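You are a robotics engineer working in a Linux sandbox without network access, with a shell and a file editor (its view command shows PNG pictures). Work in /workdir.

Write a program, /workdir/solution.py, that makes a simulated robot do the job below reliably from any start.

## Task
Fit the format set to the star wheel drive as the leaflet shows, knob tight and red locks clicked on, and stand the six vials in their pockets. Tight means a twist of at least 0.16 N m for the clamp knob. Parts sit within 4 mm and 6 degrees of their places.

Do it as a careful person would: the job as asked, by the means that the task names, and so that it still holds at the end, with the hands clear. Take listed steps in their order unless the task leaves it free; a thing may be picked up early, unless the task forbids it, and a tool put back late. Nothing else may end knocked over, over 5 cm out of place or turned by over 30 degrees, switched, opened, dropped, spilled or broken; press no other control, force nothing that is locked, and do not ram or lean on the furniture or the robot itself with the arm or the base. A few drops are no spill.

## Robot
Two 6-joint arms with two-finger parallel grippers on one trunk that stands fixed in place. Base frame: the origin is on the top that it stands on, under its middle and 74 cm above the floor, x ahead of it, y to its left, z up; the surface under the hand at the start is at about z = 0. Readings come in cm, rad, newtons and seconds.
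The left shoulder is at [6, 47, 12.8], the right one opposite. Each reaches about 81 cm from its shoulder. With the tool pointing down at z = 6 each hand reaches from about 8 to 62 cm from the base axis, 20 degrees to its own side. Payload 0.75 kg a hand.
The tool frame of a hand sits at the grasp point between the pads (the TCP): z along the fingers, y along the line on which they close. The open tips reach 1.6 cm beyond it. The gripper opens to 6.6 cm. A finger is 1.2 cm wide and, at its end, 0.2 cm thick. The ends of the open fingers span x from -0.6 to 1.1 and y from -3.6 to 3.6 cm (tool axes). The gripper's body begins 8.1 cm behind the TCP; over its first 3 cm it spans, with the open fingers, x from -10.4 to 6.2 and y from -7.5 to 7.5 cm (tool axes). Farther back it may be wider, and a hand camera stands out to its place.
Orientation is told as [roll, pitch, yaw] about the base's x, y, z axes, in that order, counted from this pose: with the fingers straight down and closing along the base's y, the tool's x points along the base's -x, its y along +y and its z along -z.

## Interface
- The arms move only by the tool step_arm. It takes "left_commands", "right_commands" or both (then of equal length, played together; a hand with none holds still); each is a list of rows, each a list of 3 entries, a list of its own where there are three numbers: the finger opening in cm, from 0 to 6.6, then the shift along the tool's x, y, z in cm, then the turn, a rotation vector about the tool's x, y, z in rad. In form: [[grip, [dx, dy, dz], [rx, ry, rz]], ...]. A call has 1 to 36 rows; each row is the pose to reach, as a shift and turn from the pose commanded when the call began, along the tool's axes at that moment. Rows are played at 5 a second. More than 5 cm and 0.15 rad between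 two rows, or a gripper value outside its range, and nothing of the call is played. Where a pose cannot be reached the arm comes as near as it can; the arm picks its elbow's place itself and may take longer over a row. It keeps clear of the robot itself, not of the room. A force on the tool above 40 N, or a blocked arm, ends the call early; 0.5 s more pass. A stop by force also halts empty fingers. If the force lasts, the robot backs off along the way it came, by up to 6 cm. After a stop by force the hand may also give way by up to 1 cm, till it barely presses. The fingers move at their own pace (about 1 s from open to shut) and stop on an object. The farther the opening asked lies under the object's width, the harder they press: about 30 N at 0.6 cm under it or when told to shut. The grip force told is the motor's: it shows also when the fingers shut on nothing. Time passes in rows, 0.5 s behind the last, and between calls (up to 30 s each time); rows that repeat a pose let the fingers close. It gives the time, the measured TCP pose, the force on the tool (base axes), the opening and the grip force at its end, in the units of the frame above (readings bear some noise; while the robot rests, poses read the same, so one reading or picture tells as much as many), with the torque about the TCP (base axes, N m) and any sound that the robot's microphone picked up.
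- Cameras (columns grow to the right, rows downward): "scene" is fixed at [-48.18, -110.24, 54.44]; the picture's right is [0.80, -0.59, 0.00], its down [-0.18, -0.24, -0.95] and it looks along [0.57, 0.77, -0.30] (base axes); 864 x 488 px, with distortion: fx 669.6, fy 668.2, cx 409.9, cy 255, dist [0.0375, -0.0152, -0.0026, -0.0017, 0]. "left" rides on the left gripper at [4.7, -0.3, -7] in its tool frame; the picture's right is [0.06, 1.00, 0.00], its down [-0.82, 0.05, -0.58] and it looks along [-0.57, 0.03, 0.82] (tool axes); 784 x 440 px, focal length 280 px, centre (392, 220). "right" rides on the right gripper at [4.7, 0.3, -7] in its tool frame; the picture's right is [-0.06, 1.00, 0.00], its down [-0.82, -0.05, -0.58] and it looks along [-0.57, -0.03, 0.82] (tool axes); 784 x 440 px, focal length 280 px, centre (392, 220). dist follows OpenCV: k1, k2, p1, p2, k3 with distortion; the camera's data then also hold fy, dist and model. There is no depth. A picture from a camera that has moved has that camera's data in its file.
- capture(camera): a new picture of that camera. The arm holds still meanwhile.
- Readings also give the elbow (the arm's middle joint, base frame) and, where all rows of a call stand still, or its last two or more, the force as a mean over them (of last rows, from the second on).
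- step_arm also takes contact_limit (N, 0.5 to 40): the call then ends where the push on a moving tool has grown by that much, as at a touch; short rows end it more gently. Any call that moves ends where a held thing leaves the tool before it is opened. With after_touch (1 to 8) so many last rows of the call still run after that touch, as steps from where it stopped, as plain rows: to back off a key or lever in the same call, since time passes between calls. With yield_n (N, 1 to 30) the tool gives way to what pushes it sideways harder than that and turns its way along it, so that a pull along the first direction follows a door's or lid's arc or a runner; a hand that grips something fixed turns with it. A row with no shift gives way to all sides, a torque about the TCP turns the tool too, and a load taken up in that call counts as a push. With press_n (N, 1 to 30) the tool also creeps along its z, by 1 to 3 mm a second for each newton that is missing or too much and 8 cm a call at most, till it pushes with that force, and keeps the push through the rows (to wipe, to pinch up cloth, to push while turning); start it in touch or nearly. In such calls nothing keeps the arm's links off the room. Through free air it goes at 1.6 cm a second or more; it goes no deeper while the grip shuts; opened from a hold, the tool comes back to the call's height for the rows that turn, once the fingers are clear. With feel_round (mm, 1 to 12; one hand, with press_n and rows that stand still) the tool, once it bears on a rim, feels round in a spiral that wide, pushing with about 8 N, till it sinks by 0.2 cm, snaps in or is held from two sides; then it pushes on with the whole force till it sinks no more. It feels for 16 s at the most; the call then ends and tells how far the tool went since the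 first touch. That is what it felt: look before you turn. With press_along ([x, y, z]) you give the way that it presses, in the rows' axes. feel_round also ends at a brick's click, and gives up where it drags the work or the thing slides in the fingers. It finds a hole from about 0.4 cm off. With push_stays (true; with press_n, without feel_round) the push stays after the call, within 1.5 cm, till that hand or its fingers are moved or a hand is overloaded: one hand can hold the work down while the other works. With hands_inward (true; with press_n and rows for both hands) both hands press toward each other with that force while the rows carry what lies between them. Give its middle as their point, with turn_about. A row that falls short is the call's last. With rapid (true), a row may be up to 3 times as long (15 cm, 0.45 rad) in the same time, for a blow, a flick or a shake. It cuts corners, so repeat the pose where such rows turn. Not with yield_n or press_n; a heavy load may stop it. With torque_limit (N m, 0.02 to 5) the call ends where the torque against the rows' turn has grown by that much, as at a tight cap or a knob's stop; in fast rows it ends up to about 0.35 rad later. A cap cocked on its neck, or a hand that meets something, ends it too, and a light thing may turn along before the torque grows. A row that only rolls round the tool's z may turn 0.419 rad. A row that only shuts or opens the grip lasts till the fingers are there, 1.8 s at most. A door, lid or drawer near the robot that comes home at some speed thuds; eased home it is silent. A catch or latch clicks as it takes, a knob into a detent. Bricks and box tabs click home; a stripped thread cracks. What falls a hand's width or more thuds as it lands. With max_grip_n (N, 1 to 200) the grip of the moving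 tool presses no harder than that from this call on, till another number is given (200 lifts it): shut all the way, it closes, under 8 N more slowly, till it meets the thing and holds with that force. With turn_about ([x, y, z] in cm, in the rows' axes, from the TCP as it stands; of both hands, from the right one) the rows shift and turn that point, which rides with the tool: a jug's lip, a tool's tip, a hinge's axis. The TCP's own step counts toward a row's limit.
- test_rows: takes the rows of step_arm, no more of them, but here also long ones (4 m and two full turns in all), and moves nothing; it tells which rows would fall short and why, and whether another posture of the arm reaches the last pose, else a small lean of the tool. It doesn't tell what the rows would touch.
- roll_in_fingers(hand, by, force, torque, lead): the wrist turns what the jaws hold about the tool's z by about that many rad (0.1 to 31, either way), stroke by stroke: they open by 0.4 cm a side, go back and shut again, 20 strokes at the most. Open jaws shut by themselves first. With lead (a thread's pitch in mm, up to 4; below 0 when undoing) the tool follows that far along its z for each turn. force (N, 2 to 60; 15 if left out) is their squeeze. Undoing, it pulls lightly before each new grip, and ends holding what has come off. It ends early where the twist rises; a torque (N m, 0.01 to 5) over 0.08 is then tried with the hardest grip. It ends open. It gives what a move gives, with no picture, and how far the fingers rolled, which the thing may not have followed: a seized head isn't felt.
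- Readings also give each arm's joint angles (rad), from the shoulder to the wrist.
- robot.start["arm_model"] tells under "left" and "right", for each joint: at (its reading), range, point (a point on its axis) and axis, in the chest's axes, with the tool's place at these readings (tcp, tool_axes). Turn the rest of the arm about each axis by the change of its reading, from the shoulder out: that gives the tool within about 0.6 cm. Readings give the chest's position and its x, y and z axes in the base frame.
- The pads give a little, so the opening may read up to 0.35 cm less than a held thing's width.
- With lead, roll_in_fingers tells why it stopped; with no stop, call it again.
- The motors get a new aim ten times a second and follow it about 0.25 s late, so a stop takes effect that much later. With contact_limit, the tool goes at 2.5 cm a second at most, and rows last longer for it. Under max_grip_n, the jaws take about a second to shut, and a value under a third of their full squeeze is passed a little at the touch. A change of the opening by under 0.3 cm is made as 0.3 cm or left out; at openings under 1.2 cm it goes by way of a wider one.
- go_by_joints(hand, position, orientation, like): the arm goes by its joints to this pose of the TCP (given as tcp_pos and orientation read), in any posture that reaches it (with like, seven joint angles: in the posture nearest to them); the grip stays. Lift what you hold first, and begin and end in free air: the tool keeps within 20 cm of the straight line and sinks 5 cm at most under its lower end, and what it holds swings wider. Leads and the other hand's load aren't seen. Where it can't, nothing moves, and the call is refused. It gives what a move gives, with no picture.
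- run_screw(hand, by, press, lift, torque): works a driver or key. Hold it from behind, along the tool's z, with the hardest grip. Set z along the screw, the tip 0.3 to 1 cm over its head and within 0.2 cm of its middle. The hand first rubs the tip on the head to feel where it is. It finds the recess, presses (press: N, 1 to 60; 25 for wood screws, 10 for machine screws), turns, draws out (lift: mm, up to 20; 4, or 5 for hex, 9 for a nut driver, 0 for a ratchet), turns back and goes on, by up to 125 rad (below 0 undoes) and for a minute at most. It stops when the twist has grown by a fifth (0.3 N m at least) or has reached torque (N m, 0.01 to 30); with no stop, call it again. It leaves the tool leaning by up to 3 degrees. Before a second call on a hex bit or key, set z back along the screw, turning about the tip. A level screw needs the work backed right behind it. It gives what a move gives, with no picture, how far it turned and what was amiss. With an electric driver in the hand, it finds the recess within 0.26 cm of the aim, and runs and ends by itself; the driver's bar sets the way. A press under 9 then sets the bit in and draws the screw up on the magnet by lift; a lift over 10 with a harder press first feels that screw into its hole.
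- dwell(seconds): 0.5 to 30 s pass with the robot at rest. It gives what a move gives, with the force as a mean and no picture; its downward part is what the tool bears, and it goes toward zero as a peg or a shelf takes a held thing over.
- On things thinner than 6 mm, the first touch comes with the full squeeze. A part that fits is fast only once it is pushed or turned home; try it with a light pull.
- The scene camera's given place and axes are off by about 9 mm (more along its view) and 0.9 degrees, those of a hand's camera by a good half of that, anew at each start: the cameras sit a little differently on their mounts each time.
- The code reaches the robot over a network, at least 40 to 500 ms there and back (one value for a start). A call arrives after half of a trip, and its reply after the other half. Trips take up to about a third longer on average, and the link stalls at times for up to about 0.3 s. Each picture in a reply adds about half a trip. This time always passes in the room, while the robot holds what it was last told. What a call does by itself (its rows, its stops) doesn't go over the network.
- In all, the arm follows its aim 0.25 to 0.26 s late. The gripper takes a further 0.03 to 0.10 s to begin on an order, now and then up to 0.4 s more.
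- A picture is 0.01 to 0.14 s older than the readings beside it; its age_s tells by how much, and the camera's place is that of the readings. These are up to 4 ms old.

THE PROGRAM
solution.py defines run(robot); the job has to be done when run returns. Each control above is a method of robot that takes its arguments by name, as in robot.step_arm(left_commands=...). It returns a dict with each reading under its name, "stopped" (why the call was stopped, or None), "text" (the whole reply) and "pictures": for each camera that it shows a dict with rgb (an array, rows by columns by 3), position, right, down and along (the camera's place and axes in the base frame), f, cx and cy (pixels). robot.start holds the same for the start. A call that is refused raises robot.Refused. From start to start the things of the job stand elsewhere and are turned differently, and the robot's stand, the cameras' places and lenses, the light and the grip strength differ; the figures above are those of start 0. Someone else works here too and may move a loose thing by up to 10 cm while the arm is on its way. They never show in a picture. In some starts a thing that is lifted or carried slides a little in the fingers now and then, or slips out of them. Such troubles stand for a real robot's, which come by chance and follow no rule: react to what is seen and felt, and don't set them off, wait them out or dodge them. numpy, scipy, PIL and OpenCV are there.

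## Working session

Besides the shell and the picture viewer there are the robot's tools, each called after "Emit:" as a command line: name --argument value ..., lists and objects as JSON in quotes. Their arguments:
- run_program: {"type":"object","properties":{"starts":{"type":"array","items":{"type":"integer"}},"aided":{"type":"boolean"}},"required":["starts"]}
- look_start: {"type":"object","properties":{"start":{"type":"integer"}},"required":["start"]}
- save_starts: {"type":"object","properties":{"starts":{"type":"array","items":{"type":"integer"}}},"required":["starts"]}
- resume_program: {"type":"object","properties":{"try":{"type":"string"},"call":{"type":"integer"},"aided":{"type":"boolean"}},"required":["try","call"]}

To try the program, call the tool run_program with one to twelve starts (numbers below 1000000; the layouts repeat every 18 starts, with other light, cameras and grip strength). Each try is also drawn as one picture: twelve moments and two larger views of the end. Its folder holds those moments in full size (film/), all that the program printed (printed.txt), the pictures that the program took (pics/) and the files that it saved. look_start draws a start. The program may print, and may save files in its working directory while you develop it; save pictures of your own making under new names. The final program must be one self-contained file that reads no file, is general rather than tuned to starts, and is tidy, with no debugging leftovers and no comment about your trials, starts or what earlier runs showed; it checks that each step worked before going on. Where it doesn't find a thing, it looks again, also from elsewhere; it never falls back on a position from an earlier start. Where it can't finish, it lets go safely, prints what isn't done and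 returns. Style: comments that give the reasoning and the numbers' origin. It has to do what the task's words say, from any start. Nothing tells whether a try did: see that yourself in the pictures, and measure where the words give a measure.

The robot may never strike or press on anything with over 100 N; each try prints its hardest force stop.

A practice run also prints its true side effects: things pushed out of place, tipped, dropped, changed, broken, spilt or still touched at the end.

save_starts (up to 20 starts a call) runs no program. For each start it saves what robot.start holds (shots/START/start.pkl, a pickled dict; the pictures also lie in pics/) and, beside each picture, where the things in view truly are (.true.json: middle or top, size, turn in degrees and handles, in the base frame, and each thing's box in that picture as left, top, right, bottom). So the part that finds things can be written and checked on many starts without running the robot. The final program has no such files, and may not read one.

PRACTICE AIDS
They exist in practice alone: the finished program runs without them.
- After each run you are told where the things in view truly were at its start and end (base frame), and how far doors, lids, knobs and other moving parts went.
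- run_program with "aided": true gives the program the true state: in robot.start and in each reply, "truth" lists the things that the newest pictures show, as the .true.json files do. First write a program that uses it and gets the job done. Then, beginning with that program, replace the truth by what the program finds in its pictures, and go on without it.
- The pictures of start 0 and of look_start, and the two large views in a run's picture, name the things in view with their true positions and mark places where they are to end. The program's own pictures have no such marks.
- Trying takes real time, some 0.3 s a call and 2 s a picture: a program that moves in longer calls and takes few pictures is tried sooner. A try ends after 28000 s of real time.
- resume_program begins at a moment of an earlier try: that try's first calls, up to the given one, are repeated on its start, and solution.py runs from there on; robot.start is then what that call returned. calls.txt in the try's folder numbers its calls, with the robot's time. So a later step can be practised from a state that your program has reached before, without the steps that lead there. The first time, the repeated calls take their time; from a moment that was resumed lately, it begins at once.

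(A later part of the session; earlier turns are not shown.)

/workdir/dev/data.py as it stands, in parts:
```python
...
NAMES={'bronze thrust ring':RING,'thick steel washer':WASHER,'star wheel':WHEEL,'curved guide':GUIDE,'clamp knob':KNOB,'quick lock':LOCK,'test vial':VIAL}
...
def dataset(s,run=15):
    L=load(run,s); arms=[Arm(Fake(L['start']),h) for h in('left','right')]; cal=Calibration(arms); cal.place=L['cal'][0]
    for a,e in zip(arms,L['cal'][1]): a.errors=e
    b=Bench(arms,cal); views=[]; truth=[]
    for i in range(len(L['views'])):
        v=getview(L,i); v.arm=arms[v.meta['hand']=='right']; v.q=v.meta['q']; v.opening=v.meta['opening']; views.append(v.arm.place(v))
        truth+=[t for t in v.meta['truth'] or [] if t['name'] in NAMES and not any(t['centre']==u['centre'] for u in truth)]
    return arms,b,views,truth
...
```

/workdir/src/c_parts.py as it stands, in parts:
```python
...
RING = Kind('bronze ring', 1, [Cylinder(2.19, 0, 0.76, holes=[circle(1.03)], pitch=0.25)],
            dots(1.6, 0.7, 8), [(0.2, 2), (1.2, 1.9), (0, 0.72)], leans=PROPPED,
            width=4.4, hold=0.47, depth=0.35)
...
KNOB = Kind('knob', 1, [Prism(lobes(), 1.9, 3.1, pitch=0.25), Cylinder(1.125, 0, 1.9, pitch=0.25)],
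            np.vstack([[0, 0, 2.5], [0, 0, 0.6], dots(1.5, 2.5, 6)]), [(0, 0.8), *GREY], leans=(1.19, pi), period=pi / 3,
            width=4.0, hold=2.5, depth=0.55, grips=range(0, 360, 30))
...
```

View /workdir/start0/pics/000_scene.png

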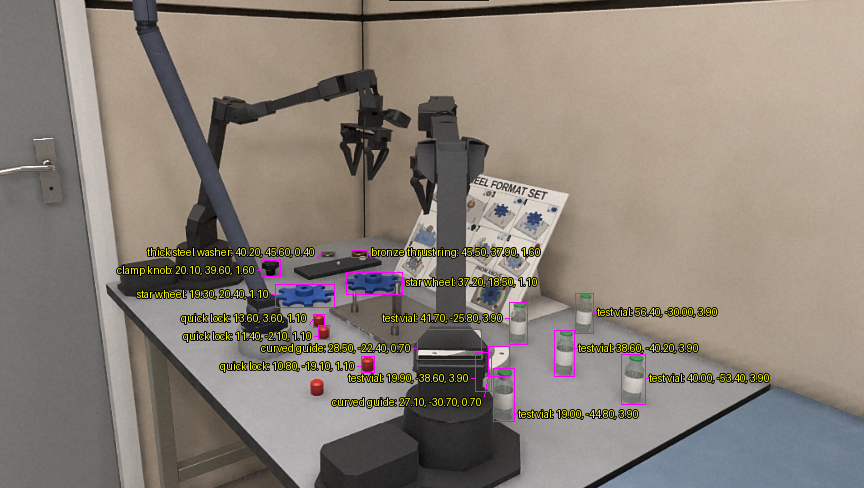

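```bash
cd /workdir/dev; cat plot.py x_rest.py x_knob.py | head -220; python3 -c "
from data import *
for s in (7,12,8):
    arms,b,views,truth=dataset(s)
    print(len(truth))
    for t in truth:
        if NAMES[t['name']] in (RING,KNOB): print(t)
"
```

```text
import numpy as np, cv2
def panel(series,w=330,h=240,title=''):
    im=np.full((h,w,3),255,np.uint8)
    xs=np.concatenate([np.asarray(s[0],float) for s in series]);ys=np.concatenate([np.asarray(s[1],float) for s in series])
    x0,x1,y0,y1=xs.min(),xs.max()+1e-9,ys.min(),ys.max()+1e-9
    X=lambda x:int(10+(x-x0)/(x1-x0)*(w-20));Y=lambda y:int(h-15-(y-y0)/(y1-y0)*(h-35))
    if x0<0<x1: cv2.line(im,(X(0),0),(X(0),h),(200,200,200))
    if y0<0<y1: cv2.line(im,(0,Y(0)),(w,Y(0)),(200,200,200))
    cols=[(200,0,0),(0,0,220),(0,150,0),(0,140,255),(160,0,160),(0,0,0)]
    for k,s in enumerate(series):
        for x,y in zip(s[0],s[1]): cv2.circle(im,(X(x),Y(y)),2,cols[k%6],-1)
    cv2.putText(im,f'{title} y[{y0:.3g},{y1:.3g}]',(2,12),0,.42,(0,0,0),1,cv2.LINE_AA);cv2.putText(im,f'x[{x0:.3g},{x1:.3g}]',(2,h-3),0,.42,(0,0,0),1,cv2.LINE_AA)
    cv2.rectangle(im,(0,0),(w-1,h-1),(0,0,0));return im
def grid(ims,n,path=None):
    ims=list(ims)
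    while len(ims)%n: ims.append(np.zeros_like(ims[0]))
    m=np.vstack([np.hstack(ims[i:i+n]) for i in range(0,len(ims),n)])
    if path: cv2.imwrite(path,m)
    return m
import pickle,base64
RESUME=pickle.loads(base64.b64decode('gASVmRUAAAAAAAB9lCiMCWFybV9tb2RlbJR9lCiMBGxlZnSUfZQojAJhdJRdlChHP+wJgLJCBwxHP8GalUIcBENHAAAAAAAAAABHP/VGACnxaxJHP2KYiPhhpg1HP/r4YaYNRWNHP+v/bTMJQchljAVyYW5nZZRdlChdlChHwAhvRJEpiJBHQAhvRJEpiJBlXZQoR7/9CtA9mpVCRz/zjDTBqKxcZV2UKEcAAAAAAAAAAEcAAAAAAAAAAGVdlChHP6HfuTibUgBHQAjagElme19lXZQoR8AIb0SRKYiQR0AIb0SRKYiQZV2UKEe//VJUYKpkw0dAAZfG+9Jz1mVdlChHwAhvRJEpiJBHQAhvRJEpiJBlZYwFcG9pbnSUXZQoXZQoR0AYAAAAAAAAR0BHgAAAAAAAR8ATMzMzMzMzZV2UKEdAGAAAAAAAAEdAR4AAAAAAAEcAAAAAAAAAAGVdlChHQBgAAAAAAABHQEeAAAAAAABHAAAAAAAAAABlXZQoR0Ao0euFHrhSR0BDp64UeuFIR0A85mZmZmZmZV2UKEdAOSPXCj1wpEdAOAUeuFHrhUdAPvhR64UeuGVdlChHQD+Cj1wo9cNHQDBhR64UeuFHQEABR64UeuFlXZQoR0A/a4UeuFHsR0AwdcKPXCj2R0A1ij1wo9cKZWWMBGF4aXOUXZQoXZQoRwAAAAAAAAAARwAAAAAAAAAAR7/wAAAAAAAAZV2UKEc/6JXp4bCJoEc/5Huy/sVtXUcAAAAAAAAAAGVdlChHAAAAAAAAAABHAAAAAAAAAABHAAAAAAAAAABlXZQoRz/olenhsImgRz/ke7L+xW1dRwAAAAAAAAAAZV2UKEe/5F/YraufVkc/6HRTjvNNake/uoWHk92X9mVdlChHP+iWu5jH4oJHP+R6D5CWu5lHv2IFvAGjbi9lXZQoRz+CBbwBo24vR799FOO801qGRz/v/y5I6KceZWWMBnNsaWRlc5RdlCiJiYmJiYmJZYwDdGNwlF2UKEdAP1cKPXCj10dAMIUeuFHrhUdAKBR64UeuFGWMCXRvb2xfYXhlc5RdlChdlChHv/AAAAAAAABHP0bwBo24usdHP4BiTdLxqfxlXZQoRz9G8AaNuLrHRz/wAAAAAAAARz99FOO801qGZV2UKEe/gGJN0vGp/Ec/fRTjvNNahke/7/8uSOinHmVldYwFcmlnaHSUfZQoaAVdlChHP+xSaVlf7aZHP8gJ1JUYKplHAAAAAAAAAABHP/QtDlYEGJNHP2P9DQZ4wAVHP/tIdU83dbhHP+xFjNIK+i9laAddlChdlChHwAhvRJEpiJBHQAhvRJEpiJBlXZQoR7/9CtA9mpVCRz/zjDTBqKxcZV2UKEcAAAAAAAAAAEcAAAAAAAAAAGVdlChHP6HfuTibUgBHQAjagElme19lXZQoR8AIb0SRKYiQR0AIb0SRKYiQZV2UKEe//VJUYKpkw0dAAZfG+9Jz1mVdlChHwAhvRJEpiJBHQAhvRJEpiJBlZWgQXZQoXZQoR0AYAAAAAAAAR8BHgAAAAAAAR8ATMzMzMzMzZV2UKEdAGAAAAAAAAEfAR4AAAAAAAEcAAAAAAAAAAGVdlChHQBgAAAAAAABHwEeAAAAAAABHAAAAAAAAAABlXZQoR0AqgAAAAAAAR8BDEeuFHrhSR0A8XrhR64UfZV2UKEdAOdHrhR64UkfANseuFHrhSEdAPszMzMzMzWVdlChHQEAOFHrhR65HwC4uFHrhR65HQEACj1wo9cNlXZQoR0BAAUeuFHrhR8AuXCj1wo9cR0A1jMzMzMzNZWVoGV2UKF2UKEcAAAAAAAAAAEcAAAAAAAAAAEc/8AAAAAAAAGVdlChHv+jDye7L+xZHP+RD/lyR0U5HAAAAAAAAAABlXZQoRwAAAAAAAAAARwAAAAAAAAAARwAAAAAAAAAAZV2UKEe/6MPJ7sv7Fkc/5EP+XJHRTkcAAAAAAAAAAGVdlChHP+Qdfb9If8xHP+iVGCqZML5HP78uSOinHedlXZQoR7/oxW1c+qzaRz/kQlruYx+KRz9i13MY/FBIZV2UKEe/g6kqMFUyYUe/gJa7mMfigke/7/8uSOinHmVlaCJdlCiJiYmJiYmJZWgkXZQoR0A/64UeuFHsR8AuhR64UeuFR0AoG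ZmZmZmaZWgmXZQoXZQoR7/wAAAAAAAAR79SBbwBo24vRz+CBbwBo24vZV2UKEe/UgW8AaNuL0c/8AAAAAAAAEe/gJa7mMfigmVdlChHv4IFvAGjbi9Hv4CWu5jH4oJHv+//Lkjopx5lZXV1jANjYWyUjBZudW1weS5fY29yZS5tdWx0aWFycmF5lIwMX3JlY29uc3RydWN0lJOUjAVudW1weZSMB25kYXJyYXmUk5RLAIWUQwFilIeUUpQoSwFLA4WUaFCMBWR0eXBllJOUjAJmOJSJiIeUUpQoSwOMATyUTk5OSv////9K/////0sAdJRiiUMYzkT7bKDhQkDuWH/J9nEQwI+y8DxuAXc/lHSUYl2UKGhPaFJLAIWUaFSHlFKUKEsBSxGFlGhciUOIoDXcNzTEij+/Uc7eYHpgPw1U1/QXCTM//42tCnxDm793Ti19ioGjP4m2gUYSDrA/psq28ajwzz/skOROAJTGvxAPi63Lyum/eWkwsqecer/qVlYVS99jP9ZOnefgQnm/g2iSDbh0rj8p6N2kHpagv9aoUscaQ70/hjOnB1bpVj//qzP8dIhwv5R0lGJoT2hSSwCFlGhUh5RSlChLAUsRhZRoXIlDiKYkC3aOWJo/hUEnMjYNRj8l+fa+89B4Pz5zmWKD4LC/ZSAezzucVr/ODchi2JCFv6SPF1vbXuG/ig4i46HhzL9a4emW5z3WP9x4qfdV/mW/xxfvS8GDXb8qt84hCORVv/slDE4qda6/M5PRBCuWoD8QVPp17PS/P3gF2qjx2GK/p0+mq/0Kcb+UdJRiZYaUjARzbmFwlF2UKEsBXZQojAticm9uemUgcmluZ5RoT2hSSwCFlGhUh5RSlChLAUsESwSGlGhciUOA1KJz3Fyf67+JOz8zyCfgPwAAAAAAAAAAzkT7bKDhQkCJOz8zyCfgv9Oic9xcn+u/AAAAAAAAAADuWH/J9nEQwAAAAAAAAAAAAAAAAAAAAAAAAAAAAADwPzMzMzMzM/M/AAAAAAAAAAAAAAAAAAAAAAAAAAAAAAAAAAAAAAAA8D+UdJRiiIeUjAZ3YXNoZXKUaE9oUksAhZRoVIeUUpQoSwFLBEsEhpRoXIlDgNvOUnEtsN+/OOYSqV/N6z8AAAAAAAAAAM5E+2yg4UJAOOYSqV/N67/bzlJxLbDfvwAAAAAAAAAA7lh/yfZxEMAAAAAAAAAAAAAAAAAAAAAAAAAAAAAA8D+amZmZmZkZQAAAAAAAAAAAAAAAAAAAAAAAAAAAAAAAAAAAAAAAAPA/lHSUYoiHlIwKc3RhciB3aGVlbJRoT2hSSwCFlGhUh5RSlChLAUsESwSGlGhciUOAxbKhT2YBdz/5oujr3v/vPwAAAAAAAAAAzkT7bKDhQkD5oujr3v/vv8WyoU9mAXc/AAAAAAAAAADuWH/J9nEQwAAAAAAAAAAAAAAAAAAAAAAAAAAAAADwP83MzMzMzBBAAAAAAAAAAAAAAAAAAAAAAAAAAAAAAAAAAAAAAAAA8D+UdJRiiIeUaIJoT2hSSwCFlGhUh5RSlChLAUsESwSGlGhciUOAqrChT2YBdz/5oujr3v/vPwAAAAAAAAAAzkT7bKDhQkD5oujr3v/vv6qwoU9mAXc/AAAAAAAAAADuWH/J9nEQwAAAAAAAAAAAAAAAAAAAAAAAAAAAAADwPwAAAAAAAABAAAAAAAAAAAAAAAAAAAAAAAAAAAAAAAAAAAAAAAAA8D+UdJRiiIeUjAVndWlkZZRoT2hSSwCFlGhUh5RSlChLAUsESwSGlGhciUOAc1OoZwsGxL9c5C+UJJvvPwAAAAAAAAAA1P9w0luDQUBc5C+UJJvvv3NTqGcLBsS/AAAAAAAAAACw0U0zr+03wAAAAAAAAAAAAAAAAAAAAAAAAAAAAADwPwAAAAAAAAAAAAAAAAAAAAAAAAAAAAAAAAAAAAAAAAAAAAAAAAAA8D+UdJRiiYeUaJFoT2hSSwCFlGhUh5RSlChLAUsESwSGlGhciUOAB1wUMyamkTwAAAAAAADwPwAAAAAAAAAAAAAAAAAAQ0AAAAAAAADwvwdcFDMmppE8AAAAAAAAAAAzMzMzM/M/wAAAAAAAAAAAAAAAAAAAAAAAAAAAAADwPwAAAAAAAAAAAAAAAAAAAAAAAAAAAAAAAAAAAAAAAAAAAAAAAAAA8D+UdJRiiYeUjAR2aWFslGhPaFJLAIWUaFSHlFKUKEsBSwRLBIaUaFyJQ4Aano2WbNDBP3qUMKlGsO+/AAAAAAAAAAAzMzMzM7MxQHqUMKlGsO8/Gp6NlmzQwT8AAAAAAAAAADMzMzMzsznAAAAAAAAAAAAAAAAAAAAAAAAAAAAAAPA/AAAAAAAAAAAAAAAAAAAAAAAAAAAAAAAAA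AAAAAAAAAAAAAAAAADwP5R0lGKJh5RooGhPaFJLAIWUaFSHlFKUKEsBSwRLBIaUaFyJQ4A+084fgO/WPwW4/w7k3+0/AAAAAAAAAADNzMzMzAxKQAW4/w7k3+2/PtPOH4Dv1j8AAAAAAAAAAJqZmZmZmUjAAAAAAAAAAAAAAAAAAAAAAAAAAAAAAPA/AAAAAAAAAAAAAAAAAAAAAAAAAAAAAAAAAAAAAAAAAAAAAAAAAADwP5R0lGKJh5RooGhPaFJLAIWUaFSHlFKUKEsBSwRLBIaUaFyJQ4AqUWptj9uxv/b/cHEL7O8/AAAAAAAAAAAAAAAAAMBKQPb/cHEL7O+/KlFqbY/bsb8AAAAAAAAAAGZmZmZmZkTAAAAAAAAAAAAAAAAAAAAAAAAAAAAAAPA/AAAAAAAAAAAAAAAAAAAAAAAAAAAAAAAAAAAAAAAAAAAAAAAAAADwP5R0lGKJh5RooGhPaFJLAIWUaFSHlFKUKEsBSwRLBIaUaFyJQ4CCacjgP2fnvyycjDnu0uU/AAAAAAAAAABmZmZmZiZDQCycjDnu0uW/gmnI4D9n578AAAAAAAAAAM3MzMzMTEbAAAAAAAAAAAAAAAAAAAAAAAAAAAAAAPA/AAAAAAAAAAAAAAAAAAAAAAAAAAAAAAAAAAAAAAAAAAAAAAAAAADwP5R0lGKJh5RooGhPaFJLAIWUaFSHlFKUKEsBSwRLBIaUaFyJQ4DKOFa768Lsv8YFvtpFDtw/AAAAAAAAAAAAAAAAAAAwQMYFvtpFDty/yjhWu+vC7L8AAAAAAAAAAGZmZmZmZkDAAAAAAAAAAAAAAAAAAAAAAAAAAAAAAPA/AAAAAAAAAAAAAAAAAAAAAAAAAAAAAAAAAAAAAAAAAAAAAAAAAADwP5R0lGKJh5RooGhPaFJLAIWUaFSHlFKUKEsBSwRLBIaUaFyJQ4Cr/5givQHZv25mLJjGdO0/AAAAAAAAAAAAAAAAAABLQG5mLJjGdO2/q/+YIr0B2b8AAAAAAAAAAAAAAAAAgD3AAAAAAAAAAAAAAAAAAAAAAAAAAAAAAPA/AAAAAAAAAAAAAAAAAAAAAAAAAAAAAAAAAAAAAAAAAAAAAAAAAADwP5R0lGKJh5SMBGtub2KUaE9oUksAhZRoVIeUUpQoSwFLBEsEhpRoXIlDgIQ7PzPIJ+C/1qJz3Fyf678AAAAAAAAAAM5E+2yg4UJA1qJz3Fyf6z+EOz8zyCfgvwAAAAAAAAAA7lh/yfZxEMAAAAAAAAAAAAAAAAAAAAAAAAAAAAAA8D/NzMzMzMwcQAAAAAAAAAAAAAAAAAAAAAAAAAAAAAAAAAAAAAAAAPA/lHSUYoiHlIwEbG9ja5RoT2hSSwCFlGhUh5RSlChLAUsESwSGlGhciUOAK5yMOe7S5T+CacjgP2fnPwAAAAAAAAAAzczMzMzMSUCCacjgP2fnvyucjDnu0uU/AAAAAAAAAABmZmZmZmbmvwAAAAAAAAAAAAAAAAAAAAAAAAAAAADwPwAAAAAAAAAAAAAAAAAAAAAAAAAAAAAAAAAAAAAAAAAAAAAAAAAA8D+UdJRiiYeUaNNoT2hSSwCFlGhUh5RSlChLAUsESwSGlGhciUOAOU2l5tQE5z8Qc+AwpDrmPwAAAAAAAAAAAAAAAAAASUAQc+AwpDrmvzlNpebUBOc/AAAAAAAAAADNzMzMzMwaQAAAAAAAAAAAAAAAAAAAAAAAAAAAAADwPwAAAAAAAAAAAAAAAAAAAAAAAAAAAAAAAAAAAAAAAAAAAAAAAAAA8D+UdJRiiYeUaNNoT2hSSwCFlGhUh5RSlChLAUsESwSGlGhciUOA/1REEw5v7r9R6S8378bTvwAAAAAAAAAAZmZmZmZmMkBR6S8378bTP/9URBMOb+6/AAAAAAAAAADNzMzMzMwwwAAAAAAAAAAAAAAAAAAAAAAAAAAAAADwPwAAAAAAAAAAAAAAAAAAAAAAAAAAAAAAAAAAAAAAAAAAAAAAAAAA8D+UdJRiiYeUZYaUSxpdlChocmh1iIeUaHpofYiHlGiCaIWIh5RogmiMiIeUaJFoT2hSSwCFlGhUh5RSlChLAUsESwSGlGhZjAJmOJSJiIeUUpQoSwNoXU5OTkr/////Sv////9LAHSUYolDgDexoU9mAXe/+aLo697/778AAAAAAAAAAPWUR0Hg2kJA+aLo697/7z83saFPZgF3vwAAAAAAAAAAkFkKjD4dFUAAAAAAAAAAAAAAAAAAAAAAAAAAAAAA8D9mZmZmZmYGQAAAAAAAAAAAAAAAAAAAAAAAAAAAAAAAAAAAAAAAAPA/lHSUYoiHlGiRaJuJh5RooGijiYeUaKBoqomHlGigaLGJh5RooGi4iYeUaKBov4mHlGigaMaJh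5Roy2jOiIeUaNNo1omHlGjTaN2Jh5Ro02jkiYeUZYaUSypdlChocmh1iIeUaHpofYiHlGiCaIWIh5RogmiMiIeUaJFo8YiHlGiRaE9oUksAhZRoVIeUUpQoSwFLBEsEhpRo9YlDgMWxoU9mAXc/+aLo697/7z8AAAAAAAAAAKf0rphg6EJA+aLo697/77/FsaFPZgF3PwAAAAAAAAAAtoWED5YAK8AAAAAAAAAAAAAAAAAAAAAAAAAAAAAA8D9mZmZmZmYGQAAAAAAAAAAAAAAAAAAAAAAAAAAAAAAAAAAAAAAAAPA/lHSUYoiHlGigaKOJh5RooGiqiYeUaKBosYmHlGigaLiJh5RooGi/iYeUaKBoxomHlGjLaM6Ih5Ro02jWiYeUaNNo3YmHlGjTaOSJh5RlhpRldS4='))
NAMES={'bronze thrust ring':RING,'thick steel washer':WASHER,'star wheel':WHEEL,'curved guide':GUIDE,'clamp knob':KNOB,'quick lock':LOCK,'test vial':VIAL}
def truth_things(th):
    out=[]
    for t in th:
        if t['name'] not in NAMES: continue
        k=NAMES[t['name']]; X=pose([*t['centre'][:2],t['foot_top_z'][0]],rz(np.radians(t['yaw'])))
        if k is GUIDE: X=X@pose([1.75,0,0])
        out.append(Thing(k,X))
    return out
def seats(D):
    r=[(RING,D@pose([0,0,1.2]),5.9,8.5),(WHEEL,D@pose([0,0,2]),5.9,8.5),(WHEEL,D@pose([0,0,4.2]),5.9,8.5),(WASHER,D@pose([0,0,6.4]),8.5,8.5),(KNOB,D@pose([0,0,7.2]),8.5,8.5)]
    r+=[(GUIDE,D@pose([0,s*GUIDE_CIRCLE,2.8],rz(s*pi/2)),5.38,5.38) for s in(1,-1)]+[(LOCK,D@pose([*p,4.2]),5.38,5.38) for p in POSTS]
    return r+[(VIAL,D@pose([*polar(POCKET_CIRCLE,np.radians([a]))[0],1.2]),5,5) for a in(45,90,135,-45,-90,-135)]
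MM = np.array([10, 10, 10, 57.3, 57.3, 57.3])
def extra(reply):
    return ' | '.join(l for l in reply['text'].split('\n') if not l.startswith(('time_s', 'left_', 'right_', 'chest', 'left joints allow', 'right joints allow', 'truth', 'stops so far')))
class X:
    def __init__(s, robot):
        s.robot = robot; s.arms = [Arm(robot, 'left'), Arm(robot, 'right')]; s.cal = Calibration(s.arms); s.active = None
        s.bench = Bench(s.arms, s.cal)
    def begin(s):
        calibrate(s.arms, s.cal); b = s.bench; b.leaflet = b.drive @ pose([16.5, 0, 0]); b.board = b.drive @ pose([4.5, 36.5, 0])
        b.things = truth_things(s.robot.start['truth'])
    def travel(s, arm, goal, rise=0.0):
        if s.active not in (None, arm):
            o = s.active; s.active = None; s.travel(o, pose(o.shoulder + [26, 0, 13], tool_turn(0)))
        s.active = arm
        path = way_to(arm, s.bench.bodies(arm.load), goal, rise)
        if path is None: raise Trouble('no way')
        arm.follow(path, 1)
    def take(s, t, m):
        arm, kind = m.arm, t.kind; G = grasp(kind, m.yaw, m.tilt); arm.grip = OPEN
        s.travel(arm, lifted(t.X @ G, 6)); v = arm.look(); rng = np.arange(-1.5, 1.51, .2)
        poses = [nudge(t.X, np.r_[x, y, 0, 0, 0, a]) for x in rng for y in rng for a in ((-.04, 0, .04) if kind in (WHEEL, GUIDE) else np.arange(-.5, .55, .1) if kind is KNOB else (0,))]
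        f = max((Fit([v], kind.model, P, [.5, .5, .1, .005, .005, .1 if kind.period else .001], s.bench.screens(t)) for P in best_places(v, kind.model, poses, 3, 4)), key=lambda f: f.quality)
        print(' seen q %.2f' % f.quality, f.count, gap(f.X, t.X) * MM); t.X = f.X; T = t.X @ G
        arm.grip = jaw_opening(kind); arm.move(lifted(T, -.2 if kind in (RING, WASHER, WHEEL, GUIDE) else 0), 1.5, 1); print(' down', gap(arm.tool, T) * MM)
        before = arm.tool; r = arm.set_grip(0); print(' shut', arm.opening, r[arm.name + '_grip_force'], gap(arm.tool, before) * MM, extra(r))
        arm.load, arm.hold = t, inv(arm.tool) @ t.X
    def check_hold(s, arm):
        v = arm.look(); t = arm.load
        f = Fit([v], t.kind.model, v.tool @ arm.hold, [.2, .1, .2, .02, .1, .03 if t.kind.period else .001], axes=v.tool[:3, :3])
        H = inv(v.tool) @ f.X; print(' hold q %.2f' % f.quality, f.count, gap(H, arm.hold) * MM, 'y %.2f' % apply(H, UP * t.kind.hold)[1], 'open', arm.opening); arm.hold = H
    def state(s, arm, goal, r, tag):
        print(' ', tag, 't', r['time_s'], gap(arm.tool @ arm.hold, goal) * MM, 'F', np.array(r[arm.name + '_ft_force']), 'open', arm.opening, extra(r))
def rub(arm, reach, rows, twist=0.0):
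    q = arm.q + arm.lag; r = norm((arm.tool[:3, 3] - arm.shoulder)[:2]); cmds = []
    for k in range(1, rows + 1):
        t = k / rows; d = np.zeros(6); d[0] = 1.6 * reach / r * sin(2 * pi * t) * (k < rows)
        d[4] = (1.6 * reach / 21 + .004) * [0, 1, 1, 0, -1, -1][k % 6] * (k < rows); d[5] = twist * sin(2 * pi * k / 9.) * (k < rows); cmds.append(q + d)
    lag = arm.lag; q0 = arm.q; rep = arm.send(cmds); return rep
def descend(arm, T, speed):
    path = arm.line(arm.tool, T, speed); begin = arm.q; lag = arm.lag; cmds = []; at = begin
    for q in path:
        low, high = arm.play_band(q); moved = q - at; lag = np.where(moved > .001, high, np.where(moved < -.001, low, lag)); at = np.where(abs(moved) > .001, q, at); cmds.append(q + lag)
    return arm.send(cmds)
def run(robot):
    robot.start = dict(robot.start, arm_model=RESUME['arm_model']); s = X(robot); s.cal.place = RESUME['cal'][0]
    for a, e in zip(s.arms, RESUME['cal'][1]): a.errors = e
    b = s.bench; b.leaflet = b.drive @ pose([16.5, 0, 0]); b.board = b.drive @ pose([4.5, 36.5, 0])
    for name, Y, fitted in RESUME['snap'][-1][1]:
        t = Thing(next(k for k in KINDS if k.name == name), Y); t.fitted = fitted; b.things.append(t)
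    b.things.append(Thing(LOCK, pose([59.3, -30.6, 0]))); t = min(b.loose(LOCK), key=lambda t: norm(t.X[:2, 3] - [50, 6.7])); t.X = seats(b.drive)[7][1]; t.fitted = True
    arm = s.arms[0]; arm.lag = arm.play_band(arm.q)[1]; arm.set_grip(3.3); arm.move(lifted(arm.tool, 4)); s.active = arm; LOG['snap'] = []; LOG['cal'] = RESUME['cal']
    for kind, goal, entry, clear in seats(b.drive)[8:]:
        if not b.loose(kind): continue
        LOG['snap'].append((robot.n, [(t.kind.name, t.X, t.fitted) for t in b.things]))
        rise = clear + .8 - goal[2, 3]; mt = .7
        m, t = min([(Planner(s.arms, b, t).move(t.X, goal, rise, mt), t) for t in b.loose(kind)], key=lambda m: m[0].cost if m[0] else 1e9)
        if not m:
            m = Planner(s.arms, b, t).stopover(goal, rise, mt); arm = m.arm; print(kind.name, 'relay', arm.name, m.goal[:3, 3]); s.take(t, m)
            s.travel(arm, lifted(m.goal, 3) @ inv(arm.hold), 4); s.check_hold(arm); descend(arm, lifted(m.goal, -.2) @ inv(arm.hold), 1.)
            arm.set_grip(jaw_opening(kind)); arm.load = None; t.X = m.goal; arm.lag = np.clip(arm.lag, *arm.play_band(arm.q)); arm.move(lifted(arm.tool, 6))
            m = Planner(s.arms, b, t).move(t.X, goal, rise, mt)
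        arm = m.arm; print(kind.name, arm.name, 'tilt %.0f' % (m.tilt * 57.3), 'call', robot.n); s.take(t, m); goal = m.goal
        s.travel(arm, lifted(goal, rise + .7) @ inv(arm.hold), 4); s.check_hold(arm); height = lambda: (arm.tool @ arm.hold)[2, 3]
        at = lambda z: lifted(goal, z - goal[2, 3]) @ inv(arm.hold)
        for attempt in range(3):
            arm.move(at(entry + .4), 1.5, 1); print('  hover', gap(arm.tool @ arm.hold, at(entry + .4) @ arm.hold) * MM)
            r = descend(arm, at(entry - .6), .4); s.state(arm, lifted(goal, entry - goal[2, 3]), r, 'touch')
< truncated lines 102-118 >
...creens(t)); print('  check q %.2f' % f.quality, f.count, gap(f.X, goal) * MM)
import pickle,base64
RESUME=pickle.loads(base64.b64decode('gASVyxgAAAAAAAB9lCiMCWFybV9tb2RlbJR9lCiMBGxlZnSUfZQojAJhdJRdlChHP+wJgLJCBwxHP8GalUIcBENHAAAAAAAAAABHP/VGACnxaxJHP2KYiPhhpg1HP/r4YaYNRWNHP+v/bTMJQchljAVyYW5nZZRdlChdlChHwAhvRJEpiJBHQAhvRJEpiJBlXZQoR7/9CtA9mpVCRz/zjDTBqKxcZV2UKEcAAAAAAAAAAEcAAAAAAAAAAGVdlChHP6HfuTibUgBHQAjagElme19lXZQoR8AIb0SRKYiQR0AIb0SRKYiQZV2UKEe//VJUYKpkw0dAAZfG+9Jz1mVdlChHwAhvRJEpiJBHQAhvRJEpiJBlZYwFcG9pbnSUXZQoXZQoR0AYAAAAAAAAR0BHgAAAAAAAR8ATMzMzMzMzZV2UKEdAGAAAAAAAAEdAR4AAAAAAAEcAAAAAAAAAAGVdlChHQBgAAAAAAABHQEeAAAAAAABHAAAAAAAAAABlXZQoR0Ao0euFHrhSR0BDp64UeuFIR0A85mZmZmZmZV2UKEdAOSPXCj1wpEdAOAUeuFHrhUdAPvhR64UeuGVdlChHQD+Cj1wo9cNHQDBhR64UeuFHQEABR64UeuFlXZQoR0A/a4UeuFHsR0AwdcKPXCj2R0A1ij1wo9cKZWWMBGF4aXOUXZQoXZQoRwAAAAAAAAAARwAAAAAAAAAAR7/wAAAAAAAAZV2UKEc/6JXp4bCJoEc/5Huy/sVtXUcAAAAAAAAAAGVdlChHAAAAAAAAAABHAAAAAAAAAABHAAAAAAAAAABlXZQoRz/olenhsImgRz/ke7L+xW1dRwAAAAAAAAAAZV2UKEe/5F/YraufVkc/6HRTjvNNake/uoWHk92X9mVdlChHP+iWu5jH4oJHP+R6D5CWu5lHv2IFvAGjbi9lXZQoRz+CBbwBo24vR799FOO801qGRz/v/y5I6KceZWWMBnNsaWRlc5RdlCiJiYmJiYmJZYwDdGNwlF2UKEdAP1cKPXCj10dAMIUeuFHrhUdAKBR64UeuFGWMCXRvb2xfYXhlc5RdlChdlChHv/AAAAAAAABHP0bwBo24usdHP4BiTdLxqfxlXZQoRz9G8AaNuLrHRz/wAAAAAAAARz99FOO801qGZV2UKEe/gGJN0vGp/Ec/fRTjvNNahke/7/8uSOinHmVldYwFcmlnaHSUfZQoaAVdlChHP+xSaVlf7aZHP8gJ1JUYKplHAAAAAAAAAABHP/QtDlYEGJNHP2P9DQZ4wAVHP/tIdU83dbhHP+xFjNIK+i9laAddlChdlChHwAhvRJEpiJBHQAhvRJEpiJBlXZQoR7/9CtA9mpVCRz/zjDTBqKxcZV2UKEcAAAAAAAAAAEcAAAAAAAAAAGVdlChHP6HfuTibUgBHQAjagElme19lXZQoR8AIb0SRKYiQR0AIb0SRKYiQZV2UKEe//VJUYKpkw0dAAZfG+9Jz1mVdlChHwAhvRJEpiJBHQAhvRJEpiJBlZWgQXZQoXZQoR0AYAAAAAAAAR8BHgAAAAAAAR8ATMzMzMzMzZV2UKEdAGAAAAAAAAEfAR4AAAAAAAEcAAAAAAAAAAGVdlChHQBgAAAAAAABHwEeAAAAAAABHAAAAA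AAAAABlXZQoR0AqgAAAAAAAR8BDEeuFHrhSR0A8XrhR64UfZV2UKEdAOdHrhR64UkfANseuFHrhSEdAPszMzMzMzWVdlChHQEAOFHrhR65HwC4uFHrhR65HQEACj1wo9cNlXZQoR0BAAUeuFHrhR8AuXCj1wo9cR0A1jMzMzMzNZWVoGV2UKF2UKEcAAAAAAAAAAEcAAAAAAAAAAEc/8AAAAAAAAGVdlChHv+jDye7L+xZHP+RD/lyR0U5HAAAAAAAAAABlXZQoRwAAAAAAAAAARwAAAAAAAAAARwAAAAAAAAAAZV2UKEe/6MPJ7sv7Fkc/5EP+XJHRTkcAAAAAAAAAAGVdlChHP+Qdfb9If8xHP+iVGCqZML5HP78uSOinHedlXZQoR7/oxW1c+qzaRz/kQlruYx+KRz9i13MY/FBIZV2UKEe/g6kqMFUyYUe/gJa7mMfigke/7/8uSOinHmVlaCJdlCiJiYmJiYmJZWgkXZQoR0A/64UeuFHsR8AuhR64UeuFR0AoGZmZmZmaZWgmXZQoXZQoR7/wAAAAAAAAR79SBbwBo24vRz+CBbwBo24vZV2UKEe/UgW8AaNuL0c/8AAAAAAAAEe/gJa7mMfigmVdlChHv4IFvAGjbi9Hv4CWu5jH4oJHv+//Lkjopx5lZXV1jANjYWyUjBZudW1weS5fY29yZS5tdWx0aWFycmF5lIwMX3JlY29uc3RydWN0lJOUjAVudW1weZSMB25kYXJyYXmUk5RLAIWUQwFilIeUUpQoSwFLA4WUaFCMBWR0eXBllJOUjAJmOJSJiIeUUpQoSwOMATyUTk5OSv////9K/////0sAdJRiiUMYzkT7bKDhQkDuWH/J9nEQwI+y8DxuAXc/lHSUYl2UKGhPaFJLAIWUaFSHlFKUKEsBSxGFlGhciUOIoDXcNzTEij+/Uc7eYHpgPw1U1/QXCTM//42tCnxDm793Ti19ioGjP4m2gUYSDrA/psq28ajwzz/skOROAJTGvxAPi63Lyum/eWkwsqecer/qVlYVS99jP9ZOnefgQnm/g2iSDbh0rj8p6N2kHpagv9aoUscaQ70/hjOnB1bpVj//qzP8dIhwv5R0lGJoT2hSSwCFlGhUh5RSlChLAUsRhZRoXIlDiKYkC3aOWJo/hUEnMjYNRj8l+fa+89B4Pz5zmWKD4LC/ZSAezzucVr/ODchi2JCFv6SPF1vbXuG/ig4i46HhzL9a4emW5z3WP9x4qfdV/mW/xxfvS8GDXb8qt84hCORVv/slDE4qda6/M5PRBCuWoD8QVPp17PS/P3gF2qjx2GK/p0+mq/0Kcb+UdJRiZYaUjARzbmFwlF2UKEskXZQojAticm9uemUgcmluZ5RoT2hSSwCFlGhUh5RSlChLAUsESwSGlGhciUOAFL9IR93o7r+VBpPBfZDQPwAAAAAAAAAAmpmZmZmZRUCVBpPBfZDQvxS/SEfd6O6/AAAAAAAAAADNzMzMzAxFQAAAAAAAAAAAAAAAAAAAAAAAAAAAAADwPwAAAAAAAAAAAAAAAAAAAAAAAAAAAAAAAAAAAAAAAAAAAAAAAAAA8D+UdJRiiYeUjAZ3YXNoZXKUaE9oUksAhZRoVIeUUpQoSwFLBEsEhpRoXIlDgMu0/iuwQe6/2s0A0BvW1D8AAAAAAAAAADMzMzMzMztA2s0A0BvW1L/LtP4rsEHuvwAAAAAAAAAAmpmZmZlZQ0AAAAAAAAAAAAAAAAAAAAAAAAAAAAAA8D8AAAAAAAAAAAAAAAAAAAAAAAAAAAAAAAAAAAAAAAAAAAAAAAAAAPA/lHSUYomHlIwKc3RhciB3aGVlbJRoT2hSSwCFlGhUh5RSlChLAUsESwSGlGhciUOAB1wUMyamkTwAAAAAAADwPwAAAAAAAAAAAAAAAACAM0AAAAAAAADwvwdcFDMmppE8AAAAAAAAAAAAAAAAAAAsQAAAAAAAAAAAAAAAAAAAAAAAAAAAAADwPwAAAAAAAAAAAAAAAAAAAAAAAAAAAAAAAAAAAAAAAAAAAAAAAAAA8D+UdJRiiYeUaIJoT2hSSwCFlGhUh5RSlChLAUsESwSGlGhciUOA9QuKdKjj1b8cLVJC9hHuPwAAAAAAAAAAmpmZmZmZR0AcLVJC9hHuv/ULinSo49W/AAAAAAAAAAAAAAAAAIAyQAAAAAAAAAAAAAAAAAAAAAAAAAAAAADwPwAAAAAAAAAAAAAAAAAAAAAAAAAAAAAAAAAAAAAAAAAAAAAAAAAA8D+UdJRiiYeUjAVndWlkZZRoT2hSSwCFlGhUh5RSlChLAUsESwSGlGhciUOAc1OoZwsGxL9c5C+UJJvvPwAAAAAAAAAA1P9w0luDQUBc5C+UJJvvv3NTqGcLBsS/AAAAAAAAA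ACw0U0zr+03wAAAAAAAAAAAAAAAAAAAAAAAAAAAAADwPwAAAAAAAAAAAAAAAAAAAAAAAAAAAAAAAAAAAAAAAAAAAAAAAAAA8D+UdJRiiYeUaJFoT2hSSwCFlGhUh5RSlChLAUsESwSGlGhciUOAB1wUMyamkTwAAAAAAADwPwAAAAAAAAAAAAAAAAAAQ0AAAAAAAADwvwdcFDMmppE8AAAAAAAAAAAzMzMzM/M/wAAAAAAAAAAAAAAAAAAAAAAAAAAAAADwPwAAAAAAAAAAAAAAAAAAAAAAAAAAAAAAAAAAAAAAAAAAAAAAAAAA8D+UdJRiiYeUjAR2aWFslGhPaFJLAIWUaFSHlFKUKEsBSwRLBIaUaFyJQ4Aano2WbNDBP3qUMKlGsO+/AAAAAAAAAAAzMzMzM7MxQHqUMKlGsO8/Gp6NlmzQwT8AAAAAAAAAADMzMzMzsznAAAAAAAAAAAAAAAAAAAAAAAAAAAAAAPA/AAAAAAAAAAAAAAAAAAAAAAAAAAAAAAAAAAAAAAAAAAAAAAAAAADwP5R0lGKJh5RooGhPaFJLAIWUaFSHlFKUKEsBSwRLBIaUaFyJQ4A+084fgO/WPwW4/w7k3+0/AAAAAAAAAADNzMzMzAxKQAW4/w7k3+2/PtPOH4Dv1j8AAAAAAAAAAJqZmZmZmUjAAAAAAAAAAAAAAAAAAAAAAAAAAAAAAPA/AAAAAAAAAAAAAAAAAAAAAAAAAAAAAAAAAAAAAAAAAAAAAAAAAADwP5R0lGKJh5RooGhPaFJLAIWUaFSHlFKUKEsBSwRLBIaUaFyJQ4AqUWptj9uxv/b/cHEL7O8/AAAAAAAAAAAAAAAAAMBKQPb/cHEL7O+/KlFqbY/bsb8AAAAAAAAAAGZmZmZmZkTAAAAAAAAAAAAAAAAAAAAAAAAAAAAAAPA/AAAAAAAAAAAAAAAAAAAAAAAAAAAAAAAAAAAAAAAAAAAAAAAAAADwP5R0lGKJh5RooGhPaFJLAIWUaFSHlFKUKEsBSwRLBIaUaFyJQ4CCacjgP2fnvyycjDnu0uU/AAAAAAAAAABmZmZmZiZDQCycjDnu0uW/gmnI4D9n578AAAAAAAAAAM3MzMzMTEbAAAAAAAAAAAAAAAAAAAAAAAAAAAAAAPA/AAAAAAAAAAAAAAAAAAAAAAAAAAAAAAAAAAAAAAAAAAAAAAAAAADwP5R0lGKJh5RooGhPaFJLAIWUaFSHlFKUKEsBSwRLBIaUaFyJQ4DKOFa768Lsv8YFvtpFDtw/AAAAAAAAAAAAAAAAAAAwQMYFvtpFDty/yjhWu+vC7L8AAAAAAAAAAGZmZmZmZkDAAAAAAAAAAAAAAAAAAAAAAAAAAAAAAPA/AAAAAAAAAAAAAAAAAAAAAAAAAAAAAAAAAAAAAAAAAAAAAAAAAADwP5R0lGKJh5RooGhPaFJLAIWUaFSHlFKUKEsBSwRLBIaUaFyJQ4Cr/5givQHZv25mLJjGdO0/AAAAAAAAAAAAAAAAAABLQG5mLJjGdO2/q/+YIr0B2b8AAAAAAAAAAAAAAAAAgD3AAAAAAAAAAAAAAAAAAAAAAAAAAAAAAPA/AAAAAAAAAAAAAAAAAAAAAAAAAAAAAAAAAAAAAAAAAAAAAAAAAADwP5R0lGKJh5SMBGtub2KUaE9oUksAhZRoVIeUUpQoSwFLBEsEhpRoXIlDgG9mLJjGdO2/q/+YIr0B2b8AAAAAAAAAADMzMzMzc0xAq/+YIr0B2T9vZiyYxnTtvwAAAAAAAAAAMzMzMzPzQkAAAAAAAAAAAAAAAAAAAAAAAAAAAAAA8D8AAAAAAAAAAAAAAAAAAAAAAAAAAAAAAAAAAAAAAAAAAAAAAAAAAPA/lHSUYomHlIwEbG9ja5RoT2hSSwCFlGhUh5RSlChLAUsESwSGlGhciUOAK5yMOe7S5T+CacjgP2fnPwAAAAAAAAAAzczMzMzMSUCCacjgP2fnvyucjDnu0uU/AAAAAAAAAABmZmZmZmbmvwAAAAAAAAAAAAAAAAAAAAAAAAAAAADwPwAAAAAAAAAAAAAAAAAAAAAAAAAAAAAAAAAAAAAAAAAAAAAAAAAA8D+UdJRiiYeUaNNoT2hSSwCFlGhUh5RSlChLAUsESwSGlGhciUOAOU2l5tQE5z8Qc+AwpDrmPwAAAAAAAAAAAAAAAAAASUAQc+AwpDrmvzlNpebUBOc/AAAAAAAAAADNzMzMzMwaQAAAAAAAAAAAAAAAAAAAAAAAAAAAAADwPwAAAAAAAAAAAAAAAAAAAAAAAAAAAAAAAAAAAAAAAAAAAAAAAAAA8D+UdJRiiYeUaNNoT2hSSwCFlGhUh5RSlChLAUsESwSGlGhciUOA/1REEw5v7r9R6S8378bTvwAAAAAAAAAAZ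mZmZmZmMkBR6S8378bTP/9URBMOb+6/AAAAAAAAAADNzMzMzMwwwAAAAAAAAAAAAAAAAAAAAAAAAAAAAADwPwAAAAAAAAAAAAAAAAAAAAAAAAAAAAAAAAAAAAAAAAAAAAAAAAAA8D+UdJRiiYeUZYaUSzBdlChocmhPaFJLAIWUaFSHlFKUKEsBSwRLBIaUaFyJQ4DUonPcXJ/rv4k7PzPIJ+A/AAAAAAAAAADORPtsoOFCQIk7PzPIJ+C/06Jz3Fyf678AAAAAAAAAAO5Yf8n2cRDAAAAAAAAAAAAAAAAAAAAAAAAAAAAAAPA/MzMzMzMz8z8AAAAAAAAAAAAAAAAAAAAAAAAAAAAAAAAAAAAAAADwP5R0lGKIh5Roemh9iYeUaIJohYmHlGiCaIyJh5RokWiUiYeUaJFom4mHlGigaKOJh5RooGiqiYeUaKBosYmHlGigaLiJh5RooGi/iYeUaKBoxomHlGjLaM6Jh5Ro02jWiYeUaNNo3YmHlGjTaOSJh5RlhpRLPF2UKGhyaO2Ih5Roemh9iYeUaIJohYmHlGiCaE9oUksAhZRoVIeUUpQoSwFLBEsEhpRoXIlDgKqwoU9mAXc/+aLo697/7z8AAAAAAAAAAM5E+2yg4UJA+aLo697/77+qsKFPZgF3PwAAAAAAAAAA7lh/yfZxEMAAAAAAAAAAAAAAAAAAAAAAAAAAAAAA8D8AAAAAAAAAQAAAAAAAAAAAAAAAAAAAAAAAAAAAAAAAAAAAAAAAAPA/lHSUYoiHlGiRaJSJh5RokWibiYeUaKBoo4mHlGigaKqJh5RooGixiYeUaKBouImHlGigaL+Jh5RooGjGiYeUaMtozomHlGjTaNaJh5Ro02jdiYeUaNNo5ImHlGWGlEtLXZQoaHJo7YiHlGh6aH2Jh5RogmhPaFJLAIWUaFSHlFKUKEsBSwRLBIaUaFyJQ4DFsqFPZgF3P/mi6Ove/+8/AAAAAAAAAADORPtsoOFCQPmi6Ove/++/xbKhT2YBdz8AAAAAAAAAAO5Yf8n2cRDAAAAAAAAAAAAAAAAAAAAAAAAAAAAAAPA/zczMzMzMEEAAAAAAAAAAAAAAAAAAAAAAAAAAAAAAAAAAAAAAAADwP5R0lGKIh5RogmoIAQAAiIeUaJFolImHlGiRaJuJh5RooGijiYeUaKBoqomHlGigaLGJh5RooGi4iYeUaKBov4mHlGigaMaJh5Roy2jOiYeUaNNo1omHlGjTaN2Jh5Ro02jkiYeUZYaUS1ldlChocmjtiIeUaHpoT2hSSwCFlGhUh5RSlChLAUsESwSGlGhciUOA285ScS2w37845hKpX83rPwAAAAAAAAAAzkT7bKDhQkA45hKpX83rv9vOUnEtsN+/AAAAAAAAAADuWH/J9nEQwAAAAAAAAAAAAAAAAAAAAAAAAAAAAADwP5qZmZmZmRlAAAAAAAAAAAAAAAAAAAAAAAAAAAAAAAAAAAAAAAAA8D+UdJRiiIeUaIJqHwEAAIiHlGiCaggBAACIh5RokWiUiYeUaJFom4mHlGigaKOJh5RooGiqiYeUaKBosYmHlGigaLiJh5RooGi/iYeUaKBoxomHlGjLaM6Jh5Ro02jWiYeUaNNo3YmHlGjTaOSJh5RlhpRLdl2UKGhyaO2Ih5Roemo2AQAAiIeUaIJqHwEAAIiHlGiCaggBAACIh5RokWiUiYeUaJFom4mHlGigaKOJh5RooGiqiYeUaKBosYmHlGigaLiJh5RooGi/iYeUaKBoxomHlGjLaE9oUksAhZRoVIeUUpQoSwFLBEsEhpRoXIlDgIQ7PzPIJ+C/1qJz3Fyf678AAAAAAAAAAM5E+2yg4UJA1qJz3Fyf6z+EOz8zyCfgvwAAAAAAAAAA7lh/yfZxEMAAAAAAAAAAAAAAAAAAAAAAAAAAAAAA8D/NzMzMzMwcQAAAAAAAAAAAAAAAAAAAAAAAAAAAAAAAAAAAAAAAAPA/lHSUYoiHlGjTaNaJh5Ro02jdiYeUaNNo5ImHlGWGlGV1Lg=='))
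NAMES={'bronze thrust ring':RING,'thick steel washer':WASHER,'star wheel':WHEEL,'curved guide':GUIDE,'clamp knob':KNOB,'quick lock':LOCK,'test vial':VIAL}
def truth_things(th):
    out=[]
    for t in th:
        if t['name'] not in NAMES: continue
        k=NAMES[t['name']]; X=pose([*t['centre'][:2],t['foot_top_z'][0]],rz(np.radians(t['yaw'])))
        if k is GUIDE: X=X@pose([1.75,0,0])
        out.append(Thing(k,X))
    return out
def seats(D):
    r=[(RING,D@pose([0,0,1.2]),5.9,8.5),(WHEEL,D@pose([0,0,2]),5.9,8.5),(WHEEL,D@pose([0,0,4.2]),5.9,8.5),(WASHER,D@pose([0,0,6.4]),8.5,8.5),(KNOB,D@pose([0,0,7.2]),8.5,8.5)]
    r+=[(GUIDE,D@pose([0,s*GUIDE_CIRCLE,2.8],rz(s*pi/2)),5.38,5.38) for s in(1,-1)]+[(LOCK,D@pose([*p,4.2]),5.38,5.38) for p in POSTS]
    return r+[(VIAL,D@pose([*polar(POCKET_CIRCLE,np.radians([a]))[0],1.2]),5,5) for a in(45,90,135,-45,-90,-135)]
MM = np.array([10, 10, 10, 57.3, 57.3, 57.3])
def extra(reply):
    return ' | '.join(l for l in reply['text'].split('\n') if not l.startswith(('time_s', 'left_', 'right_', 'chest', 'left joints allow', 'right joints allow', 'truth', 'stops so far')))
class X:
    def __init__(s, robot):
        s.robot = robot; s.arms = [Arm(robot, 'left'), Arm(robot, 'right')]; s.cal = Calibration(s.arms); s.active = None
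        s.bench = Bench(s.arms, s.cal)
    def begin(s):
        calibrate(s.arms, s.cal); b = s.bench; b.leaflet = b.drive @ pose([16.5, 0, 0]); b.board = b.drive @ pose([4.5, 36.5, 0])
        b.things = truth_things(s.robot.start['truth'])
    def travel(s, arm, goal, rise=0.0):
        if s.active not in (None, arm):
            o = s.active; s.active = None; s.travel(o, pose(o.shoulder + [26, 0, 13], tool_turn(0)))
        s.active = arm
        path = way_to(arm, s.bench.bodies(arm.load), goal, rise)
        if path is None: raise Trouble('no way')
        arm.follow(path, 1)
    def take(s, t, m):
        arm, kind = m.arm, t.kind; G = grasp(kind, m.yaw, m.tilt); arm.grip = OPEN
        s.travel(arm, lifted(t.X @ G, 6)); v = arm.look(); rng = np.arange(-1.5, 1.51, .2)
        poses = [nudge(t.X, np.r_[x, y, 0, 0, 0, a]) for x in rng for y in rng for a in ((-.04, 0, .04) if kind in (WHEEL, GUIDE) else np.arange(-.5, .55, .1) if kind is KNOB else (0,))]
        f = max((Fit([v], kind.model, P, [.5, .5, .1, .005, .005, .1 if kind.period else .001], s.bench.screens(t)) for P in best_places(v, kind.model, poses, 3, 4)), key=lambda f: f.quality)
        print(' seen q %.2f' % f.quality, f.count, gap(f.X, t.X) * MM); t.X = f.X; T = t.X @ G
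        arm.grip = jaw_opening(kind); arm.move(lifted(T, -.2 if kind in (RING, WASHER, WHEEL, GUIDE) else 0), 1.5, 1); print(' down', gap(arm.tool, T) * MM)
        before = arm.tool; r = arm.set_grip(0); print(' shut', arm.opening, r[arm.name + '_grip_force'], gap(arm.tool, before) * MM, extra(r))
        arm.load, arm.hold = t, inv(arm.tool) @ t.X
    def check_hold(s, arm):
        v = arm.look(); t = arm.load
        f = Fit([v], t.kind.model, v.tool @ arm.hold, [.2, .1, .2, .02, .1, .03 if t.kind.period else .001], axes=v.tool[:3, :3])
        H = inv(v.tool) @ f.X; print(' hold q %.2f' % f.quality, f.count, gap(H, arm.hold) * MM, 'y %.2f' % apply(H, UP * t.kind.hold)[1], 'open', arm.opening); arm.hold = H
    def state(s, arm, goal, r, tag):
        print(' ', tag, 't', r['time_s'], gap(arm.tool @ arm.hold, goal) * MM, 'F', np.array(r[arm.name + '_ft_force']), 'open', arm.opening, extra(r))
def rub(arm, reach, rows, twist=0.0):
    q = arm.q + arm.lag; r = norm((arm.tool[:3, 3] - arm.shoulder)[:2]); cmds = []
    for k in range(1, rows + 1):
        t = k / rows; d = np.zeros(6); d[0] = 1.6 * reach / r * sin(2 * pi * t) * (k < rows)
        d[4] = (1.6 * reach / 21 + .004) * [0, 1, 1, 0, -1, -1][k % 6] * (k < rows); d[5] = twist * sin(2 * pi * k / 9.) * (k < rows); cmds.append(q + d)
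    lag = arm.lag; q0 = arm.q; rep = arm.send(cmds); return rep
def descend(arm, T, speed):
    path = arm.line(arm.tool, T, speed); begin = arm.q; lag = arm.lag; cmds = []; at = begin
    for q in path:
        low, high = arm.play_band(q); moved = q - at; lag = np.where(moved > .001, high, np.where(moved < -.001, low, lag)); at = np.where(abs(moved) > .001, q, at); cmds.append(q + lag)
    return arm.send(cmds)
def run(robot):
    robot.start = dict(robot.start, arm_model=RESUME['arm_model']); s = X(robot); s.cal.place = RESUME['cal'][0]
    for a, e in zip(s.arms, RESUME['cal'][1]): a.errors = e
    arm = s.arms[1]; arm.grip = 0; total = [arm.q[5]]
    def yaw(): arm.look(); return [t['yaw'] for t in robot.truth if 'knob' in t['name']]
    def roll(by, step, rest=0, **k):
        n = int(abs(by) / step) + 1; rows = [[float(arm.grip), [0, 0, 0], [0, 0, by * (i + 1) / n]] for i in range(n)]
        r = robot.step_arm(right_commands=rows + rows[-1:] * rest, **k); arm.read(r); total[0] += by
        print('cmd %.3f q5 %.3f' % (total[0], arm.q[5]), 'T', r['right_ft_torque'], 'open', arm.opening, r['right_grip_force'], 'tz %.3f' % (np.array(r['right_ft_torque']) @ arm.reading[:3, 2]), extra(r)); return r
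    roll(2.2, .3); print(yaw())
    for k in range(8): roll(.12, .06)
    print(yaw())
    for k in range(22):
        r = roll(.035, .04, 2)
        if k % 3 == 2: print(yaw())
        if r['right_ft_torque'][2] > .6: break
    print(yaw())
    for k in range(4): roll(-.02, .04, 2)
    print(yaw()); arm.lag = np.zeros(6); r = arm.set_grip(5.6); print(arm.q[5], r['right_ft_torque'], yaw())
17
{'name': 'bronze thrust ring', 'centre': [48.9, 39.4, 1.3], 'size': [4.4, 4.4, 0.8], 'yaw': -10.0, 'tilt': 26, 'foot_top_z': [-0.1, 2.8]}
{'name': 'clamp knob', 'centre': [56.2, 41.3, 1.6], 'size': [4.2, 4.2, 3.2], 'yaw': -38.0, 'tilt': 0, 'foot_top_z': [0.0, 3.2]}
16
{'name': 'bronze thrust ring', 'centre': [35.5, 44.7, 0.4], 'size': [4.4, 4.4, 0.8], 'yaw': -103.0, 'tilt': 0, 'foot_top_z': [0.0, 0.8]}
{'name': 'clamp knob', 'centre': [30.0, 35.8, 1.8], 'size': [4.2, 4.2, 3.2], 'yaw': -123.0, 'tilt': 68, 'foot_top_z': [-1.4, 5.1]}
16
{'name': 'bronze thrust ring', 'centre': [46.2, 40.7, 1.6], 'size': [4.4, 4.4, 0.8], 'yaw': 145.0, 'tilt': 0, 'foot_top_z': [1.2, 2.0]}
{'name': 'clamp knob', 'centre': [19.2, 36.5, 1.6], 'size': [4.2, 4.2, 3.2], 'yaw': 165.0, 'tilt': 180, 'foot_top_z': [0.0, 3.2]}
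```

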